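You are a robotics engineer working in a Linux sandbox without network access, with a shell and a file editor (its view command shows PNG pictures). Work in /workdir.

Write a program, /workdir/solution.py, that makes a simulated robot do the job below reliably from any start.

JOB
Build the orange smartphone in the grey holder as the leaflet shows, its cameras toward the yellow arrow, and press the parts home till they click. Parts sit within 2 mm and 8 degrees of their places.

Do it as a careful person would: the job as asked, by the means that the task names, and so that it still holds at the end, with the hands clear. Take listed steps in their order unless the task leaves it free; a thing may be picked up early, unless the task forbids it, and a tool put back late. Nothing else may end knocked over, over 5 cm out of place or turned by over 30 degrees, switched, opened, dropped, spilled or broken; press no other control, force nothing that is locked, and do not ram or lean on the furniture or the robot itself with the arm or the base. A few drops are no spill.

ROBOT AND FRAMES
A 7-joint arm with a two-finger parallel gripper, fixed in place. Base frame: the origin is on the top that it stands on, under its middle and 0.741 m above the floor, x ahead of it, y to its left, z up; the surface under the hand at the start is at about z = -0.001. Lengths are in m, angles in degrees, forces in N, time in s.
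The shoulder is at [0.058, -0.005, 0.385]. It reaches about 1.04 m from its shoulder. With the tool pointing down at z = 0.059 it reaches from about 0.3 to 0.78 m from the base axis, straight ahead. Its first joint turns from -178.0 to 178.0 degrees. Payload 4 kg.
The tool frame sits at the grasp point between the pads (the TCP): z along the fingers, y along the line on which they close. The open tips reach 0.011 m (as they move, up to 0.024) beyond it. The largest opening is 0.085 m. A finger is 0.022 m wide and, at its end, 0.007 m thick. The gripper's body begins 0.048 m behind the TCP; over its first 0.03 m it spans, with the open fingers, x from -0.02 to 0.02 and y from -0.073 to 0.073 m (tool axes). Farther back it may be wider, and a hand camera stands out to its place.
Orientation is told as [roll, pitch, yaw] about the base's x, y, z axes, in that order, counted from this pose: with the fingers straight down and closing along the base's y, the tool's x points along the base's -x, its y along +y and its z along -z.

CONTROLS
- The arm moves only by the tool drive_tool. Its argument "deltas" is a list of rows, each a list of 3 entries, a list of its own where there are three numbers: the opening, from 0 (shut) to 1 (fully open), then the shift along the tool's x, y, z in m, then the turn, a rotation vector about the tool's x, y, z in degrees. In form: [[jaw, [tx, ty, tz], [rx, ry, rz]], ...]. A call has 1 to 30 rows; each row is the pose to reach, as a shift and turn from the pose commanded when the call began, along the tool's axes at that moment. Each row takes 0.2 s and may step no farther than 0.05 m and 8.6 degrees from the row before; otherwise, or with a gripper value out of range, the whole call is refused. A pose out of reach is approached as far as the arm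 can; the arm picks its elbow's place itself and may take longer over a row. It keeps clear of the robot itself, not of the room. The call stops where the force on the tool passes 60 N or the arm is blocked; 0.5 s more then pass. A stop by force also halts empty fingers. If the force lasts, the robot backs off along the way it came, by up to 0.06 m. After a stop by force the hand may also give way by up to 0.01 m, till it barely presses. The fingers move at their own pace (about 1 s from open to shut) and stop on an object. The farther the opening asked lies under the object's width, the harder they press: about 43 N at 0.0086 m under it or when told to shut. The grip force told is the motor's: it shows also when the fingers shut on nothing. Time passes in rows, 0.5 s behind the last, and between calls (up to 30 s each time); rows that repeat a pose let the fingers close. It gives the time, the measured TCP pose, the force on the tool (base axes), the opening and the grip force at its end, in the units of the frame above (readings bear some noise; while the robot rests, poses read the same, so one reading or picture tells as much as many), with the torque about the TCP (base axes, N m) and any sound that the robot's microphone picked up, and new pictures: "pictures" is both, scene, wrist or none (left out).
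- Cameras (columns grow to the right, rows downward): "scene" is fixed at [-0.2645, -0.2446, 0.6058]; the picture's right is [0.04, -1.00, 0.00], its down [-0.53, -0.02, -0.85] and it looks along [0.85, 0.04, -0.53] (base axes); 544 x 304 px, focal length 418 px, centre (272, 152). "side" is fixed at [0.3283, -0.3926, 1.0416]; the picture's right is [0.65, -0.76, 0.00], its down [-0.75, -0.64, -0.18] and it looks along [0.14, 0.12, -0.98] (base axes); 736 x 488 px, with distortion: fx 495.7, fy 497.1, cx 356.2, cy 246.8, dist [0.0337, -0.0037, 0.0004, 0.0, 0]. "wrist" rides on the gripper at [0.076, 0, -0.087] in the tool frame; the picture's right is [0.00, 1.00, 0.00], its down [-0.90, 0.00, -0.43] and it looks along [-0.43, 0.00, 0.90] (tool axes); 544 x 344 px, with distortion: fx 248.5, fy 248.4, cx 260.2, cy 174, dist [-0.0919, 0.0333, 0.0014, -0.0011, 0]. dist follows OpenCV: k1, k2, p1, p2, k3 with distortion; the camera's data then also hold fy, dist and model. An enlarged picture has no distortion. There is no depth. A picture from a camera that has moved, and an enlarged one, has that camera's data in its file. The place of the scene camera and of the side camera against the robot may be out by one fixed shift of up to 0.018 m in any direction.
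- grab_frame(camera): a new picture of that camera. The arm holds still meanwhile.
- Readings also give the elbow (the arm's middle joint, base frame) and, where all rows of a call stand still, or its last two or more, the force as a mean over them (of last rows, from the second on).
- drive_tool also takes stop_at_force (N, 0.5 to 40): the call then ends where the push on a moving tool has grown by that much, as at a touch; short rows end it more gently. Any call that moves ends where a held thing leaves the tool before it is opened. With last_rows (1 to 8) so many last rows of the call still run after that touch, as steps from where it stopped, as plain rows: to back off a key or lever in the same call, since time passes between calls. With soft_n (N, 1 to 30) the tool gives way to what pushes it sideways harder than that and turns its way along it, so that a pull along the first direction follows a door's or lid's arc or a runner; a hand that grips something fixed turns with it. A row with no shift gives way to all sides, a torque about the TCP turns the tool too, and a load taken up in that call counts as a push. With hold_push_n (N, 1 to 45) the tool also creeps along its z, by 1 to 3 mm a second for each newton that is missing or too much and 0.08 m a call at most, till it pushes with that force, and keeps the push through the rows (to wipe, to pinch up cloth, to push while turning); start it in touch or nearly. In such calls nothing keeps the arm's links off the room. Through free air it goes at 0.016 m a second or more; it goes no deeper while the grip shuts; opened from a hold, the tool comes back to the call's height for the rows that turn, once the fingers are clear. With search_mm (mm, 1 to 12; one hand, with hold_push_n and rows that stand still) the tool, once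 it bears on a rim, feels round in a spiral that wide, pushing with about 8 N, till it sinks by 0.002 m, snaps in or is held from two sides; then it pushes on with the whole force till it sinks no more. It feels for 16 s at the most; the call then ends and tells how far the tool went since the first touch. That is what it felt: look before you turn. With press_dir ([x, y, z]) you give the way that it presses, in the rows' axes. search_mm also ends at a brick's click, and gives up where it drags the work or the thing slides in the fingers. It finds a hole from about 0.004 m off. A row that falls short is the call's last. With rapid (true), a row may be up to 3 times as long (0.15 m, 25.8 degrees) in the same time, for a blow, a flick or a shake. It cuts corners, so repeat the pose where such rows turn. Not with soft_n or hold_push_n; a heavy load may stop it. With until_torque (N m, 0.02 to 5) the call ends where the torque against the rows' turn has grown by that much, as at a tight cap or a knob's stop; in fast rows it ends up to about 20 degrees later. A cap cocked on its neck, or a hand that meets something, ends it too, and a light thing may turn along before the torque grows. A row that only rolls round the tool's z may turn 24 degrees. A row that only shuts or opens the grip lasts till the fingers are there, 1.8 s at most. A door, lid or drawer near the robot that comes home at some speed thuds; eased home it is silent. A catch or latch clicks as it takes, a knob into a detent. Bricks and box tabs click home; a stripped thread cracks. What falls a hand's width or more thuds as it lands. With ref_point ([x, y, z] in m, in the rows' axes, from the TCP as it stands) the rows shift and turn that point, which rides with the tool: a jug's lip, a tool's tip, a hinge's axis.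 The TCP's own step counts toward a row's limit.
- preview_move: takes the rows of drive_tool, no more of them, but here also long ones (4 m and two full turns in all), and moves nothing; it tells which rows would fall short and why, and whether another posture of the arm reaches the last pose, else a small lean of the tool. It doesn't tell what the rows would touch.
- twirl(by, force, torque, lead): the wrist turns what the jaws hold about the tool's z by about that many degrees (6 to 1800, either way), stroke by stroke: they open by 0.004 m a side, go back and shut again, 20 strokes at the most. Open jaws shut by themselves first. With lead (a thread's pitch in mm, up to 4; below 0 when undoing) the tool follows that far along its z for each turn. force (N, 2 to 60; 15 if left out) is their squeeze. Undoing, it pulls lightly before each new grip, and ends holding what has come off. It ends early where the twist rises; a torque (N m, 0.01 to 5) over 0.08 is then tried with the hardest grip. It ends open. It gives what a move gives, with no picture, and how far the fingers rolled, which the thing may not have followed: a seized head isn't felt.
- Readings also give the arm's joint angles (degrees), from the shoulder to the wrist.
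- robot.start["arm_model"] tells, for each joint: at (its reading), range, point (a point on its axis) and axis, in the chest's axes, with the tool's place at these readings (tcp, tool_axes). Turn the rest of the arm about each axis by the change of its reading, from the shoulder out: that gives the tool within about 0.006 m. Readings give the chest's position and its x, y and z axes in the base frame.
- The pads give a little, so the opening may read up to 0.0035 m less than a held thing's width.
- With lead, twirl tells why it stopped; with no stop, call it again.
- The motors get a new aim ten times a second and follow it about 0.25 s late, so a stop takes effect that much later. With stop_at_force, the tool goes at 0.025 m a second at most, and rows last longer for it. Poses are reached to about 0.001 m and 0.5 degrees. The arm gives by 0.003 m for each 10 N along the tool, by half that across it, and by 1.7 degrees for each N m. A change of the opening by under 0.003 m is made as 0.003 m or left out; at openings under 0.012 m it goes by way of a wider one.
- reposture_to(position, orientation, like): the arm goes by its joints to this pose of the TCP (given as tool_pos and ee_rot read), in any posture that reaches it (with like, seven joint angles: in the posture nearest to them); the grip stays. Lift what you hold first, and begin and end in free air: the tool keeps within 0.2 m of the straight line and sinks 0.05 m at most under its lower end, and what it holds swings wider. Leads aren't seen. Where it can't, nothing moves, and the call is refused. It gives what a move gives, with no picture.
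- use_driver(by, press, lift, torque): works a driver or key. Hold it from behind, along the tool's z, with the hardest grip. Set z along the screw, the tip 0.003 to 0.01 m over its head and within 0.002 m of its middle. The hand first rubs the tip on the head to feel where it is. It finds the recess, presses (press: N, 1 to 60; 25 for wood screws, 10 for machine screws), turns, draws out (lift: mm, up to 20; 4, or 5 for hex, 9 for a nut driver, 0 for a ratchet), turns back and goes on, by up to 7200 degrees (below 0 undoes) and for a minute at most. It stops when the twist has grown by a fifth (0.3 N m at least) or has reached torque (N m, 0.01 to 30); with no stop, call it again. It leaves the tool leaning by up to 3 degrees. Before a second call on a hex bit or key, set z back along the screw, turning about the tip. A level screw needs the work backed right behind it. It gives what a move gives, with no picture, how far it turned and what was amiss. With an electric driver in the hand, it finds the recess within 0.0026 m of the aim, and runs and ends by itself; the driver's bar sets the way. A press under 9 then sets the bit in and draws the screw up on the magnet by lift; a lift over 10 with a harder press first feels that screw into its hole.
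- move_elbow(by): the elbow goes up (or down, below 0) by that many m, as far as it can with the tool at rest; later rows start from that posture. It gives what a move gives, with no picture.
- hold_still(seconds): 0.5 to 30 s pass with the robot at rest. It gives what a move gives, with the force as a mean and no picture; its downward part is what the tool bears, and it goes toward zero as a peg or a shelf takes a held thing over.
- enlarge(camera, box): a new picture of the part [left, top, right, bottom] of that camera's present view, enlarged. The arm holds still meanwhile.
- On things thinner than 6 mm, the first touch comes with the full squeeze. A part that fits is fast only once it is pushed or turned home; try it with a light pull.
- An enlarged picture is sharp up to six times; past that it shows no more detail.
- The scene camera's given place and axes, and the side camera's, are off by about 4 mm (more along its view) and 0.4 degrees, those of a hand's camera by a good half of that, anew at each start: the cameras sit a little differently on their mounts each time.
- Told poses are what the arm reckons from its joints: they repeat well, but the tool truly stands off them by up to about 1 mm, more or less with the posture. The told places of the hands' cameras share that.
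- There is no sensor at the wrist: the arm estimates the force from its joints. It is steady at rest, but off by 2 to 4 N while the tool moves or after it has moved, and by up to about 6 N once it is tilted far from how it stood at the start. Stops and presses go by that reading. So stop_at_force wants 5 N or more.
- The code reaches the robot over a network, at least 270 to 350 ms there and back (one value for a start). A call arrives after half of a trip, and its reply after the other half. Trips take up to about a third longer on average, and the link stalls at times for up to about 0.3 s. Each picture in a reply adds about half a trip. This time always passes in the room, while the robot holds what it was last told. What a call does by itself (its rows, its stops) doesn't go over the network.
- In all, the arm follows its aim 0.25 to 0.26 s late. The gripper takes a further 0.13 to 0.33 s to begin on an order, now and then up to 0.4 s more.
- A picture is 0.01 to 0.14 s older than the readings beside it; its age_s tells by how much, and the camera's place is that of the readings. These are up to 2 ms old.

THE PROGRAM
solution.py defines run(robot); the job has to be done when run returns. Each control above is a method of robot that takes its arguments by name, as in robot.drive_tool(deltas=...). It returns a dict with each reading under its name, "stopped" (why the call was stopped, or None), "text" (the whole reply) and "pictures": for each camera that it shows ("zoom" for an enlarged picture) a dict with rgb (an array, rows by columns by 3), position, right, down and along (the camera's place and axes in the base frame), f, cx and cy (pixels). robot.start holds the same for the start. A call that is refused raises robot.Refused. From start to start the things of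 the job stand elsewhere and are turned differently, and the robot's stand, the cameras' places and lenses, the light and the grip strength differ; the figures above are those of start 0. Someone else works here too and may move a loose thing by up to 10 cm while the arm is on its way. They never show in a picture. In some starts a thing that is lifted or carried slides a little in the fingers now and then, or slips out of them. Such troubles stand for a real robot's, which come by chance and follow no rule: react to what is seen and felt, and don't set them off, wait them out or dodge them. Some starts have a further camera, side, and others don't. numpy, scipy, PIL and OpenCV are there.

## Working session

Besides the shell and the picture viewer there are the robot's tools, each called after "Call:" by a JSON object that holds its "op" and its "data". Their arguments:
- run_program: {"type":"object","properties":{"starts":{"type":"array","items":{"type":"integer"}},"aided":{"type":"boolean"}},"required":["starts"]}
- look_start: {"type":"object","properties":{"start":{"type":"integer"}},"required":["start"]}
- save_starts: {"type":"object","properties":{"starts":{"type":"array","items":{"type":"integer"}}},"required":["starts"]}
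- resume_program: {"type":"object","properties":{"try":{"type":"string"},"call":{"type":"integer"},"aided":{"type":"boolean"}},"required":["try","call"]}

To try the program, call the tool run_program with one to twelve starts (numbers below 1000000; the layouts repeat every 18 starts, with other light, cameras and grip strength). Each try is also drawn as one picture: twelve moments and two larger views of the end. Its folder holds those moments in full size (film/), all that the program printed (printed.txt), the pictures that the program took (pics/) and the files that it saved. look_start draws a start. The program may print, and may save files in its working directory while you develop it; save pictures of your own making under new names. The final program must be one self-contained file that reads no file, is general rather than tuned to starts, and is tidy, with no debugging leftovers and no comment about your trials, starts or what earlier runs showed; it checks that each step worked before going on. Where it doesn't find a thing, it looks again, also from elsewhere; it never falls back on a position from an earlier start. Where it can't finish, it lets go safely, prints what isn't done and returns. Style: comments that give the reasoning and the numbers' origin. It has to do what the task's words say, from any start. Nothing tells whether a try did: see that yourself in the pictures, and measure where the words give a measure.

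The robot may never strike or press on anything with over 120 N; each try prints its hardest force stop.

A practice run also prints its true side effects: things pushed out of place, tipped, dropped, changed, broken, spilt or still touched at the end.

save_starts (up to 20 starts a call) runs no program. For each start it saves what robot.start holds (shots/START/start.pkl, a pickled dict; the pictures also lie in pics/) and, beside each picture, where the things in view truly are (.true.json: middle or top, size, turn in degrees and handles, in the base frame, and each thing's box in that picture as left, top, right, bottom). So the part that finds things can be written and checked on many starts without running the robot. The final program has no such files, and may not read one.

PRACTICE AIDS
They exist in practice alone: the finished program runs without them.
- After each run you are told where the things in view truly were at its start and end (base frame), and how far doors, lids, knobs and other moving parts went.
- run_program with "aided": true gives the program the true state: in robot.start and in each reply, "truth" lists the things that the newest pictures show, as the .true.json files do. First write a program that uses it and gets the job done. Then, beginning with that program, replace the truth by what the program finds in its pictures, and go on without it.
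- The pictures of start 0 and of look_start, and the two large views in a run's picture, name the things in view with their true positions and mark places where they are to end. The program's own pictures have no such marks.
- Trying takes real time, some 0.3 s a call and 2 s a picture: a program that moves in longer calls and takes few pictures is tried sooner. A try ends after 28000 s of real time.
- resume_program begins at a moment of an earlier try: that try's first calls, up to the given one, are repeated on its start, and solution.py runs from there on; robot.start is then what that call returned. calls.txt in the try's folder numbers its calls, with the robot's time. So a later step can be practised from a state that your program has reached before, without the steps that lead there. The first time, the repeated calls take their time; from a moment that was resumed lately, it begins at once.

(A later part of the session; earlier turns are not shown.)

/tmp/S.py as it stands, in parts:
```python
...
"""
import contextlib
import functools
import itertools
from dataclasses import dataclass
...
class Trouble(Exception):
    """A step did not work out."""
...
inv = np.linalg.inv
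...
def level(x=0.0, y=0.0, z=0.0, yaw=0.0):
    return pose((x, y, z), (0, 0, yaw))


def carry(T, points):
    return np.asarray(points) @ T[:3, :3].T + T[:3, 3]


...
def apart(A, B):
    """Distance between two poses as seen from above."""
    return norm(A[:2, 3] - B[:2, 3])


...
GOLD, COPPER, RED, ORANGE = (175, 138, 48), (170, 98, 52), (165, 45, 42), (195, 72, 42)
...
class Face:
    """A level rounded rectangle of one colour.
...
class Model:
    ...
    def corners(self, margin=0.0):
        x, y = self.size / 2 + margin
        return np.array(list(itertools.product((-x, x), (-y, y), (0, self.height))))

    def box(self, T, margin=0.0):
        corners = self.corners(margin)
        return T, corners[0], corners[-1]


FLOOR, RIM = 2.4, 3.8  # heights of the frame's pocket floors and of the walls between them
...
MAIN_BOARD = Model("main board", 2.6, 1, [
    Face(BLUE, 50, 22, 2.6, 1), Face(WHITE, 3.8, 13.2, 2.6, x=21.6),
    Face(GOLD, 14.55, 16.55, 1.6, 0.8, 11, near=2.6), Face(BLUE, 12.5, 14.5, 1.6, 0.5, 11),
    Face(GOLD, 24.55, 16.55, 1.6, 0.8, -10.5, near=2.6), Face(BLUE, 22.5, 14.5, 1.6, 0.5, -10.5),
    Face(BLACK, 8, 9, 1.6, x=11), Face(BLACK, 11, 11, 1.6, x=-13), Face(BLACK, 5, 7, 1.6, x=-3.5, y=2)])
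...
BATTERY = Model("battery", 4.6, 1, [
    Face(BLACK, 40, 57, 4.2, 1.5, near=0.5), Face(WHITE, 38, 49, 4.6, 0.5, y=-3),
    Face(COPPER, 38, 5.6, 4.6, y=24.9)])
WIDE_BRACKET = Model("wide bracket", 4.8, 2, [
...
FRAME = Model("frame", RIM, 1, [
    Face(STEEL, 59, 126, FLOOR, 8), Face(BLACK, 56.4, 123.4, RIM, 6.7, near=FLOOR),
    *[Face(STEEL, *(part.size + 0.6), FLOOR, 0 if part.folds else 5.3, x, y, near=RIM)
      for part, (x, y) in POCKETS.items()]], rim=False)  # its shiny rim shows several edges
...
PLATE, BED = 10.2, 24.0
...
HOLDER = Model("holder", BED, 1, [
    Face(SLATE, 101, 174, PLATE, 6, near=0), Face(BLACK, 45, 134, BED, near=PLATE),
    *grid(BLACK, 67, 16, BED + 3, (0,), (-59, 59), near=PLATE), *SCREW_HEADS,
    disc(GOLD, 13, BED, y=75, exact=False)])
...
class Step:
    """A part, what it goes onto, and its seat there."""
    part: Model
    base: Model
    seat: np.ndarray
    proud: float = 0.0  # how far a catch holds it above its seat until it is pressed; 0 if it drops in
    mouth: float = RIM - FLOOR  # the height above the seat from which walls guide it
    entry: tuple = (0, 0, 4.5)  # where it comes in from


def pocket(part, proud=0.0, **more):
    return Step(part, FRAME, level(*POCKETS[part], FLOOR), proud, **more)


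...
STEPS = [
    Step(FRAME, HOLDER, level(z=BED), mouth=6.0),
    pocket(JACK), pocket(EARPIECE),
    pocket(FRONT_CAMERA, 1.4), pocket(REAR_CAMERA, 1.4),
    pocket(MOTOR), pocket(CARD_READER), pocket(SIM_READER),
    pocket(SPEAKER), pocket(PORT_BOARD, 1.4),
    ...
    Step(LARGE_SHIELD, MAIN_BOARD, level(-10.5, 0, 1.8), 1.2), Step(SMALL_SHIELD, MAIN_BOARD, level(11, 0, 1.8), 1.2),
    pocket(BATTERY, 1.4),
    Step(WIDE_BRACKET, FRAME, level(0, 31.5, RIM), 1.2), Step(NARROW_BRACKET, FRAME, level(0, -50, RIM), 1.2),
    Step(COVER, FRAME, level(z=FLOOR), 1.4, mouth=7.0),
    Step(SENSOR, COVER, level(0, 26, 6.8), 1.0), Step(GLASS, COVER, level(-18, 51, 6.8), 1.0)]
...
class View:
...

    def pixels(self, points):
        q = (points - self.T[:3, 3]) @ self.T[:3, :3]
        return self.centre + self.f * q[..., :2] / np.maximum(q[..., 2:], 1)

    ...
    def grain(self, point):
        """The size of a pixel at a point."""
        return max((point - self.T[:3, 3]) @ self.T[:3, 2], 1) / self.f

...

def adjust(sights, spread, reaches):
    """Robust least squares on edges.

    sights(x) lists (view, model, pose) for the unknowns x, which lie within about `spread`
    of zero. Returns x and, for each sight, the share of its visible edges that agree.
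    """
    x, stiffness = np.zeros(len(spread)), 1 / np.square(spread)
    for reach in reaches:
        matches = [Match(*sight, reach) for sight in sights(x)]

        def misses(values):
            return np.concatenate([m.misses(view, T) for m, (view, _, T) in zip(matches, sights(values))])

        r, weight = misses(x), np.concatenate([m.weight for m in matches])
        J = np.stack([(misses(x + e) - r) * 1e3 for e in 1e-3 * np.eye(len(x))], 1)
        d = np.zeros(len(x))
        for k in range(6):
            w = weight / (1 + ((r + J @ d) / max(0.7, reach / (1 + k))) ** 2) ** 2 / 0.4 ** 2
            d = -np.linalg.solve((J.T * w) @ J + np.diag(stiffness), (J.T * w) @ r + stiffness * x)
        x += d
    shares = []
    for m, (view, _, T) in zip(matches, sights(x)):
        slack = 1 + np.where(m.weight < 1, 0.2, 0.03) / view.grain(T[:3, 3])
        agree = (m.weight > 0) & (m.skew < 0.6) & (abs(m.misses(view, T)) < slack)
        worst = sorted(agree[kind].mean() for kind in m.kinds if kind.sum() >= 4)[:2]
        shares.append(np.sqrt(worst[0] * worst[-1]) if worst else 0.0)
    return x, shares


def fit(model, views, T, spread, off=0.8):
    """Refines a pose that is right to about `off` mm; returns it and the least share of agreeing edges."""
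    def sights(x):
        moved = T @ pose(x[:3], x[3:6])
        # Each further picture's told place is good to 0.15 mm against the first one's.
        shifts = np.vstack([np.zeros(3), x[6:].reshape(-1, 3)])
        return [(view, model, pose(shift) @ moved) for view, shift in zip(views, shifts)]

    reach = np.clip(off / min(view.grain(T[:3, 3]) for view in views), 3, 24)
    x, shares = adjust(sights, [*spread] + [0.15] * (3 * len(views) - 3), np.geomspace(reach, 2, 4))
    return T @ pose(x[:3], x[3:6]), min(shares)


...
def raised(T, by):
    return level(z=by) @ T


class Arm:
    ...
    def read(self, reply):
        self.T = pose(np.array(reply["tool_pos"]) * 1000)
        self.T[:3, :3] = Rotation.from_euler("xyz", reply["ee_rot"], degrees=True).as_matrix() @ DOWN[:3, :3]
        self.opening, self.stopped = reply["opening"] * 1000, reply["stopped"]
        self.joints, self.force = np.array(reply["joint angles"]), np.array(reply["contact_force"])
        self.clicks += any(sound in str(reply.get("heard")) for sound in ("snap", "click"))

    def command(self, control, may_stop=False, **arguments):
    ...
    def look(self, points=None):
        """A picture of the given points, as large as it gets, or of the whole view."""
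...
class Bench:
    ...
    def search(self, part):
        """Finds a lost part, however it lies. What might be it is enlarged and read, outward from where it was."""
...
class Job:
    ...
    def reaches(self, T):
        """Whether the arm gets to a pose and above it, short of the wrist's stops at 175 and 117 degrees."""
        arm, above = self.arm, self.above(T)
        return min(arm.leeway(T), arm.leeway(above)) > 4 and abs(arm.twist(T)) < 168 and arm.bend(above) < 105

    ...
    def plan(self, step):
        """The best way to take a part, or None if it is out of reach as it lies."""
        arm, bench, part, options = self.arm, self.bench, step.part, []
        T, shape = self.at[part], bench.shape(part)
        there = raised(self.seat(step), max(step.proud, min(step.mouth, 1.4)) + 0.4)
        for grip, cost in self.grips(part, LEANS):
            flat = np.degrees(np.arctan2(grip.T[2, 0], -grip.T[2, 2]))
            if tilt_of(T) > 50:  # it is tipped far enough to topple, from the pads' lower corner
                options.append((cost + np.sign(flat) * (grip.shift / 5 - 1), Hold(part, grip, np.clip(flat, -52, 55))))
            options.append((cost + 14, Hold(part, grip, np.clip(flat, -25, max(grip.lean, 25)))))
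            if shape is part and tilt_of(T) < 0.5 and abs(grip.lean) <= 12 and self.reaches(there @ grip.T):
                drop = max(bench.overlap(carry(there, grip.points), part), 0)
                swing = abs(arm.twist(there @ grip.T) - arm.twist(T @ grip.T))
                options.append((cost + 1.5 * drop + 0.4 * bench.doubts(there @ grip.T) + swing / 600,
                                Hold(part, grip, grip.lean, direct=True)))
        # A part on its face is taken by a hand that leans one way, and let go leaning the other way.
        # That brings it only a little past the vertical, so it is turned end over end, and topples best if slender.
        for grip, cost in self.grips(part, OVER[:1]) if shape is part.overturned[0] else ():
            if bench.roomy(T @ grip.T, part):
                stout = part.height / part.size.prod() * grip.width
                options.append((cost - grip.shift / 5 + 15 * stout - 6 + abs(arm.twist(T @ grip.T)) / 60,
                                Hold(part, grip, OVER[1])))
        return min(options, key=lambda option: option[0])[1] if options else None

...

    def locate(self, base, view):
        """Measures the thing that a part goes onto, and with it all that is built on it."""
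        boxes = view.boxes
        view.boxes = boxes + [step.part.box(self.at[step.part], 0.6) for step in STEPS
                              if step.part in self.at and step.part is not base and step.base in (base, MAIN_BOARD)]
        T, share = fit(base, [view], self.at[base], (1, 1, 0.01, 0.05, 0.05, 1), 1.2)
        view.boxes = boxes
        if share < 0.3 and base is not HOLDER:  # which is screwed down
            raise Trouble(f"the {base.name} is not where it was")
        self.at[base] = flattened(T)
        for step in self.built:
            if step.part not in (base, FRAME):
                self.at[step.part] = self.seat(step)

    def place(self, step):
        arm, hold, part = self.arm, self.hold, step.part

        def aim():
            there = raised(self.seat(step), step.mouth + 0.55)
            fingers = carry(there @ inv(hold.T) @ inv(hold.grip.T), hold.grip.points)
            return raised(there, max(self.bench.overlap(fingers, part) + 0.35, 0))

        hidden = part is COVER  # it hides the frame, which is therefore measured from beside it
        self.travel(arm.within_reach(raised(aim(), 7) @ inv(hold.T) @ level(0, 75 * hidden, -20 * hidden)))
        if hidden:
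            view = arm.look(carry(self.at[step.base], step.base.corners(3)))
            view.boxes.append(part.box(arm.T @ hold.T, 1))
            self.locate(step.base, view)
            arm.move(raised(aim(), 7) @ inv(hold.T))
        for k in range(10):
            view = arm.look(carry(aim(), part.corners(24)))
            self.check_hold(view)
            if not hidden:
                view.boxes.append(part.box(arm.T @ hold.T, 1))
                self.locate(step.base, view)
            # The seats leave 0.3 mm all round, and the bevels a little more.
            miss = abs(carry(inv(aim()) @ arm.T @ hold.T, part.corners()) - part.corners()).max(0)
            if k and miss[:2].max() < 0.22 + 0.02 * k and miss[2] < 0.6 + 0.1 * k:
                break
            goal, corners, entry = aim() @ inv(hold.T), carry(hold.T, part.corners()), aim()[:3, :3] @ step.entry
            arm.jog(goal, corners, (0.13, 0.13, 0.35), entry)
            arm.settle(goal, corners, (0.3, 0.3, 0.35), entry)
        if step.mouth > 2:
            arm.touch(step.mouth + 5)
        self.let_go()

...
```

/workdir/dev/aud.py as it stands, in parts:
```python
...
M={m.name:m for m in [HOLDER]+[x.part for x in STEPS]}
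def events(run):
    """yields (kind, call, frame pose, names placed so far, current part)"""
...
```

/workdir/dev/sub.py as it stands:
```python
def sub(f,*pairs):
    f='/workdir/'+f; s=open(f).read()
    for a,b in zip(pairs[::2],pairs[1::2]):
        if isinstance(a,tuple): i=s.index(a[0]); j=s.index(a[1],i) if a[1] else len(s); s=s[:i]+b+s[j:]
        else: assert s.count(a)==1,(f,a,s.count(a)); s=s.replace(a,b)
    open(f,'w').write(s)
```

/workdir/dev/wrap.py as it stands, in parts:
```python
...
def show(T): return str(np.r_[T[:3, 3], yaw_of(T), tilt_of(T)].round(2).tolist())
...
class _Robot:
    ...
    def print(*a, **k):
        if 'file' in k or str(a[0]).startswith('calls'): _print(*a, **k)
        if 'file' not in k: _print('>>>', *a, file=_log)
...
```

View /tmp/m.png

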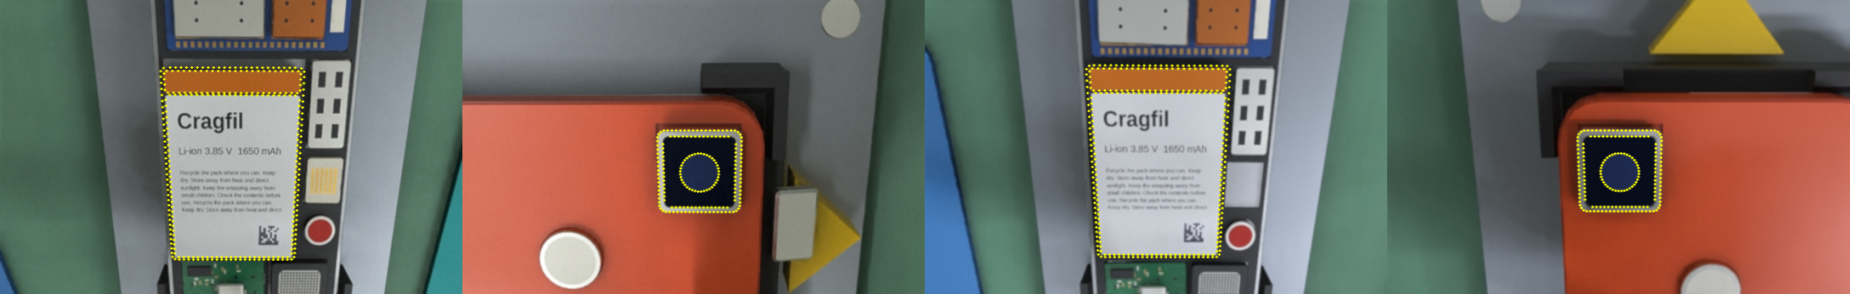

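```bash
cd /workdir && python3 - <<'E'
exec(open('dev/sub.py').read())
sub('src/1_geometry.py','import contextlib\n','import contextlib\nimport copy\n')
sub('src/2_kit.py','''    Face(COPPER, 38, 5.6, 4.6, y=24.9)])''','''    Face(COPPER, 38, 5.6, 4.6, y=24.9)], rim=False)  # its black rim does not show on the frame''',
'''    mouth: float = RIM - FLOOR  # the height above the seat from which walls guide it
''','''    hover: float = 1.95  # the height above the seat at which it is lined up and let go, clear of the pocket's walls
    lowered: bool = False  # whether it is lowered from there between walls
''',
'Step(FRAME, HOLDER, level(z=BED), mouth=6.0)','Step(FRAME, HOLDER, level(z=BED), hover=6.5, lowered=True)',
'1.4, mouth=7.0)','1.4, hover=7.5, lowered=True)',
'    pocket(BATTERY, 1.4),\n','    pocket(BATTERY, 1.4, hover=4.8),  # its catch takes hold 3 mm up, and a held battery would then shake the frame\n')
sub('src/4_arm.py','''        self.clicks += any(sound in str(reply.get("heard")) for sound in ("snap", "click"))
''','''        heard = str(reply.get("heard"))
        self.clicks += heard.count("snap") + heard.count("click") - heard.count("pop")  # a catch pops as it lets go
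''')
sub('src/3_vision.py','''    def pixels(self, points):
''','''    def behind(self, boxes):
        """The same view with more things in the way."""
        view = copy.copy(self)
        view.boxes = self.boxes + boxes
        return view

    def pixels(self, points):
''')
sub('src/6_job.py','max(step.proud, min(step.mouth, 1.4)) + 0.4','1.8 if step.lowered else step.hover - 0.15',
('    def locate(self','    def place(self'),'''    def locate(self, base, view):
        """Measures the thing that a part goes onto. What is built on it helps, though each part may sit a little off."""
        on_it = [step for step in STEPS if step.part in self.at and step.base in (base, MAIN_BOARD) and step.part is not base]
        things = [base] + [step.part for step in on_it if step in self.built and base is FRAME]
        views = [view.behind([step.part.box(self.at[step.part], 0.6) for step in on_it if step.part is not thing])
                 for thing in things]
        seats = [inv(self.at[base]) @ self.at[thing] for thing in things]

        def measure(guess):
            def sights(x):
                moves = [level(dx, dy, 0, yaw) for dx, dy, yaw in x.reshape(-1, 3)]
                return [(view, thing, guess @ moves[0] @ seat @ move)
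                        for view, thing, seat, move in zip(views, things, seats, [np.eye(4)] + moves[1:])]

            x, shares = adjust(sights, [1, 1, 1] + [0.12, 0.12, 0.6] * (len(things) - 1), reaches([view], guess, 1.2))
            return sum(np.square(shares)), sights(x)[0][2]

        # The frame has 1.5 mm of play in the holder, and a fit may stick on the wrong one of two near edges.
        score, T = max((measure(self.at[base] @ level(*shift)) for shift in ((0, 0), (1, 1), (1, -1), (-1, 1), (-1, -1))),
                       key=lambda result: result[0] - apart(result[1], self.at[base]) / 20)
        if score < 0.1 and base is not HOLDER:  # which is screwed down
            raise Trouble(f"the {base.name} is not where it was")
        self.at[base] = T
        for step in self.built:
            if step.part not in (base, FRAME):
                self.at[step.part] = self.seat(step)

''',
'raised(self.seat(step), step.mouth + 0.55)','raised(self.seat(step), step.hover)',
'''            view = arm.look(carry(self.at[step.base], step.base.corners(3)))
            view.boxes.append(part.box(arm.T @ hold.T, 1))
            self.locate(step.base, view)
''','''            view = arm.look(carry(self.at[step.base], step.base.corners(3)))
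            self.locate(step.base, view.behind([part.box(arm.T @ hold.T, 1)]))
''',
'''                view.boxes.append(part.box(arm.T @ hold.T, 1))
                self.locate(step.base, view)
''','''                self.locate(step.base, view.behind([part.box(arm.T @ hold.T, 1)]))
''',
'if step.mouth > 2:','if step.lowered:')
sub('src/3_vision.py','''def adjust(sights, spread, reaches):''','''def reaches(views, T, off):
    """How many pixels to look for edges, round by round, if a pose is right to about `off` mm."""
    return np.geomspace(np.clip(off / min(view.grain(T[:3, 3]) for view in views), 3, 24), 2, 4)


def adjust(sights, spread, rounds):''','    for reach in reaches:\n','    for reach in rounds:\n',
'''    reach = np.clip(off / min(view.grain(T[:3, 3]) for view in views), 3, 24)
    x, shares = adjust(sights, [*spread] + [0.15] * (3 * len(views) - 3), np.geomspace(reach, 2, 4))
''','''    x, shares = adjust(sights, [*spread] + [0.15] * (3 * len(views) - 3), reaches(views, T, off))
''')
E
cd dev && cat > loc.py <<'E'
from aud import *
import S
def job_at(s,F,done):
    class R: start=pickle.load(open(f'/workdir/shots/{s}/start.pkl','rb'))
    job=Job(R); job.at[FRAME]=F
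    for st in STEPS:
        if st.part.name in done:
            job.built.append(st)
            if st.part is not FRAME: job.at[st.part]=job.seat(st)
    return job
_a=S.adjust; L=[]
def a2(*a):
    r=_a(*a); L.append(r); return r
S.adjust=a2
if __name__=='__main__':
  for s in map(int,sys.argv[1:]):
    run=f'034_start{s}'; Fp=None; log=open(f'/workdir/runs/{run}/log.txt').read()
    for kind,n,F,done,cur in events(run):
        if cur not in('battery','wide bracket','narrow bracket','charging port board') or n>1000: continue
        v=view(run,n); job=job_at(s,F if Fp is None else Fp,done+[cur]*(kind=='audit'))
        m=re.search(rf"# spot {cur} {n} \[\([\d.]+, '\[(.*?)\]",log)
        if m: v=v.behind([M[cur].box(level(*eval(m[1])[:4]),1)])
        old=re.search(rf"# fit locate frame \[{n}\] \[(.*?)\].*share (.*)",log)
        L.clear(); t=time.time(); job.locate(FRAME,v); Fp=job.at[FRAME]
        print(s,n,kind[:3],cur[:4],show(Fp)[[0,1,3]],old and np.array(eval(old[1]))[[0,1,3]].round(1),np.array([sum(np.square(r[1])) for r in L]).round(1),'%.1fs'%(time.time()-t))
E
python3 loc.py 16
```

```text
16 486 pla char [590.8 264.9  -2.4] [590.8 265.2  -2.4] [4.3 1.  3.9 1.5 3.7] 0.3s
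16 489 pla char [591.5 265.6  -2.3] [591.4 265.6  -2.3] [4.2 4.1 3.2 1.4 0.4] 0.3s
16 491 pla char [591.8 265.4  -2.5] [591.6 265.4  -2.2] [4.5 3.  3.7 2.9 3. ] 0.3s
16 493 pla char [591.7 265.5  -2.3] [591.6 265.5  -2.3] [4.6 3.7 3.7 3.2 3.5] 0.3s
16 497 ins char [591.6 265.1  -2.2] [591.6 265.1  -2.2] [4.3 3.2 3.9 3.  3.5] 0.3s
16 504 ins char [591.7 265.4  -2.2] [591.6 265.4  -2.2] [4.5 4.4 4.4 3.4 1.9] 0.3s
16 512 ins char [591.1 264.7  -2.5] [591.1 264.7  -2.5] [4.1 0.6 2.9 0.8 4.1] 0.3s
16 520 ins char [591.2 264.5  -2.4] [591.2 264.9  -2.4] [3.5 3.4 4.4 1.2 1.4] 0.3s
16 528 ins char [591.6 264.5  -2.3] [591.6 264.8  -2.4] [4.3 3.2 4.3 0.9 1.1] 0.3s
16 546 pla char [592.3 265.1  -4. ] None [0.5 0.2 0.2 0.7 0.4] 0.2s
16 573 pla char [590.7 264.3  -2.7] [590.7 264.4  -2.6] [3.2 1.3 2.6 2.1 3.2] 0.3s
16 581 pla char [590.7 264.6  -2.6] [590.7 264.6  -2.7] [3.2 2.8 2.2 2.7 2.2] 0.3s
16 583 pla char [590.8 264.7  -2.7] [590.8 264.6  -2.7] [3.3 2.9 2.9 2.8 2.8] 0.3s
16 587 ins char [590.8 264.8  -2.2] [590.7 264.8  -2.1] [2.  2.  2.  0.9 1.1] 0.3s
16 598 aud char [590.9 264.4  -2.3] None [8.2 8.2 8.2 8.2 8.3] 0.5s
16 734 pla batt [590.9 264.6  -2.7] [590.9 264.6  -2.7] [9.4 8.8 9.4 8.9 9.4] 0.6s
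16 736 pla batt [591.1 264.9  -2.7] [591.  264.7  -2.8] [8.7 8.8 8.7 8.8 8.4] 0.6s
16 741 pla batt [591.3 264.9  -2.7] [591.3 264.9  -2.7] [9.9 9.4 9.9 8.7 9.5] 0.6s
16 743 pla batt [591.2 264.9  -2.6] [591.2 264.8  -2.7] [9.2 9.1 9.3 8.8 9.3] 0.6s
16 746 pla batt [591.1 264.8  -2.6] [591.1 264.8  -2.7] [8.8 9.2 9.6 8.9 8.8] 0.6s
16 750 ins batt [590.7 264.9  -2.5] [590.6 264.8  -2.4] [7.8 6.6 6.1 7.  6.3] 0.6s
16 759 aud batt [590.6 265.6  -2.7] None [11.6 11.5 10.6 11.5 10.5] 0.8s
16 792 pla wide [590.7 265.4  -2.6] [590.6 265.   -2.5] [8.2 8.9 9.1 7.6 8.2] 0.6s
16 795 pla wide [590.3 265.4  -3. ] [590.2 264.5  -3.2] [5.3 5.4 5.4 6.3 6.3] 0.7s
16 814 pla wide [590.3 265.3  -2.8] [590.8 264.7  -2.4] [6.  7.2 7.2 6.6 7. ] 0.6s
16 816 pla wide [590.3 265.3  -2.9] [590.9 264.6  -2.4] [6.2 6.4 6.2 6.2 6.2] 0.6s
16 833 pla wide [590.4 264.9  -2.7] [590.3 264.3  -2.5] [8.9 7.8 9.1 7.8 9. ] 0.6s
16 835 pla wide [590.6 265.   -2.7] [590.4 263.9  -2.5] [6.3 6.4 6.5 6.3 6.3] 0.6s
16 840 pla wide [590.4 264.9  -2.8] [590.3 263.8  -2.6] [6.3 6.4 6.4 6.3 6.3] 0.6s
16 852 pla wide [590.7 264.9  -2.5] [590.3 264.1  -2.6] [6.3 6.4 6.3 6.3 6.2] 0.6s
16 854 pla wide [590.7 265.   -2.4] [590.2 264.4  -2.7] [6.4 6.2 6.2 6.3 6.3] 0.6s
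16 858 ins wide [590.  264.8  -2.4] [589.8 263.6  -2.6] [5.9 2.6 3.4 5.9 5.9] 0.7s
16 865 ins wide [590.1 264.8  -2.6] [590.  263.7  -2.5] [6.  6.  6.  4.4 3. ] 0.6s
16 873 ins wide [590.1 264.8  -2.5] [590.1 263.7  -2.4] [6.  6.  5.8 5.6 5.1] 0.6s
16 881 ins wide [590.  264.7  -2.5] [590.1 264.8  -2.4] [6.  6.  5.9 6.  5. ] 0.6s
16 894 aud wide [590.4 265.5  -2.3] None [8.9 9.  8.8 9.  8.8] 0.8s
16 896 ins wide [590.1 265.1  -2.4] [590.  264.5  -2.4] [3.9 0.4 1.5 1.8 3.7] 0.6s
16 903 ins wide [590.3 264.8  -2.4] [590.3 264.8  -2.4] [6.3 1.7 6.3 1.  4. ] 0.6s
16 921 pla narr [590.7 264.6  -2.6] [590.6 264.8  -2.5] [6.2 6.2 5.9 6.  6.3] 0.7s
16 925 pla narr [591.1 265.5  -2.5] [591.  265.5  -2.4] [5.3 5.3 4.1 2.6 1. ] 0.7s
16 927 pla narr [591.4 265.7  -2.5] [591.4 265.7  -2.4] [5.3 5.6 4.8 4.4 4.8] 0.7s
16 929 pla narr [591.  265.   -2.6] [590.9 265.   -2.5] [4.5 1.4 3.3 3.9 4.2] 0.8s
16 931 pla narr [591.  264.9  -2.5] [591.  265.   -2.5] [4.2 4.6 5.  4.5 4.4] 0.7s
16 935 ins narr [590.9 264.7  -2.6] [590.8 264.8  -2.5] [4.3 4.3 4.3 4.  3.1] 0.7s
16 945 aud narr [590.5 264.5  -2.5] None [9.9 5.9 9.7 8.9 9.9] 1.0s
```

```bash
cd /workdir && wc -l src/*.py && cat dev/cfg.json | head -30 && cat dev/build.sh
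```

```text
   67 src/1_geometry.py
  224 src/2_kit.py
  281 src/3_vision.py
  218 src/4_arm.py
  293 src/5_bench.py
  567 src/6_job.py
 1650 total
{"state": "/workdir/runs/034_start5/state/655.pkl", "code": "part = BATTERY\ndef where(held):\n    view = snap()\n    if held: view.boxes.append(part.box(arm.T @ job.hold.T, 1))\n    with contextlib.suppress(Trouble): job.locate(FRAME, view); job.locate(FRAME, view)\n    return view\nwhere(0)\nfor trial, hs in enumerate([(7, 6, 5.5, 5, 4.5, 4, 3.5, 5), (5,), (5,), (6,), (7,)]):\n    job.at[part] = raised(job.seat(step), 1.4)\n    job.pick(step); hold = job.hold\n    hold.T = inv(job.arm.T) @ raised(job.arm.T @ hold.T, job.seat(step)[2, 3] + 1.4 - (LAST[0] @ hold.T)[2, 3])\n    for h in hs:\n        for k in range(2):\n            there = raised(job.seat(step), 9); arm.move(there @ inv(hold.T))\n            view = arm.look(carry(there, part.corners(24))); job.check_hold(view); where(1)\n        there = raised(job.seat(step), 9); arm.settle(there @ inv(hold.T), carry(hold.T, part.corners()), (.25, .25, .3))\n        seat0 = job.seat(step)\n        arm.rise(h - 9); rows = []\n        if trial == 0 and h != 5.01:\n            for dy in (0, -1.0, 2.0, -1.0):\n                arm.drive([pose(seat0[:3, 1] * dy) @ arm.T]); rows.append(((inv(seat0) @ arm.T @ hold.T)[1:3, 3].round(1).tolist(), float((arm.force @ seat0[:3, 1]).round(1))))\n        v = where(1); dbg('TEST', h, v.n, rows, (inv(seat0) @ job.seat(step))[:2, 3].round(1), show(inv(seat0) @ arm.T @ hold.T))\n    job.let_go(); job.inspect(step); v = job.look_down_on(FRAME, job.at[FRAME]); dbg('TEST drop', v.n, show(inv(job.seat(step)) @ job.at[part]))\nprint('\\n' * 30)\n"}#!/bin/bash
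# build.sh final | dev [extra.py]
cd /workdir
if [ "$1" = final ]; then cat src/*.py > solution.py; else cat src/*.py $2 dev/wrap.py > solution.py; fi
python3 -m py_compile solution.py && wc -l solution.py
```

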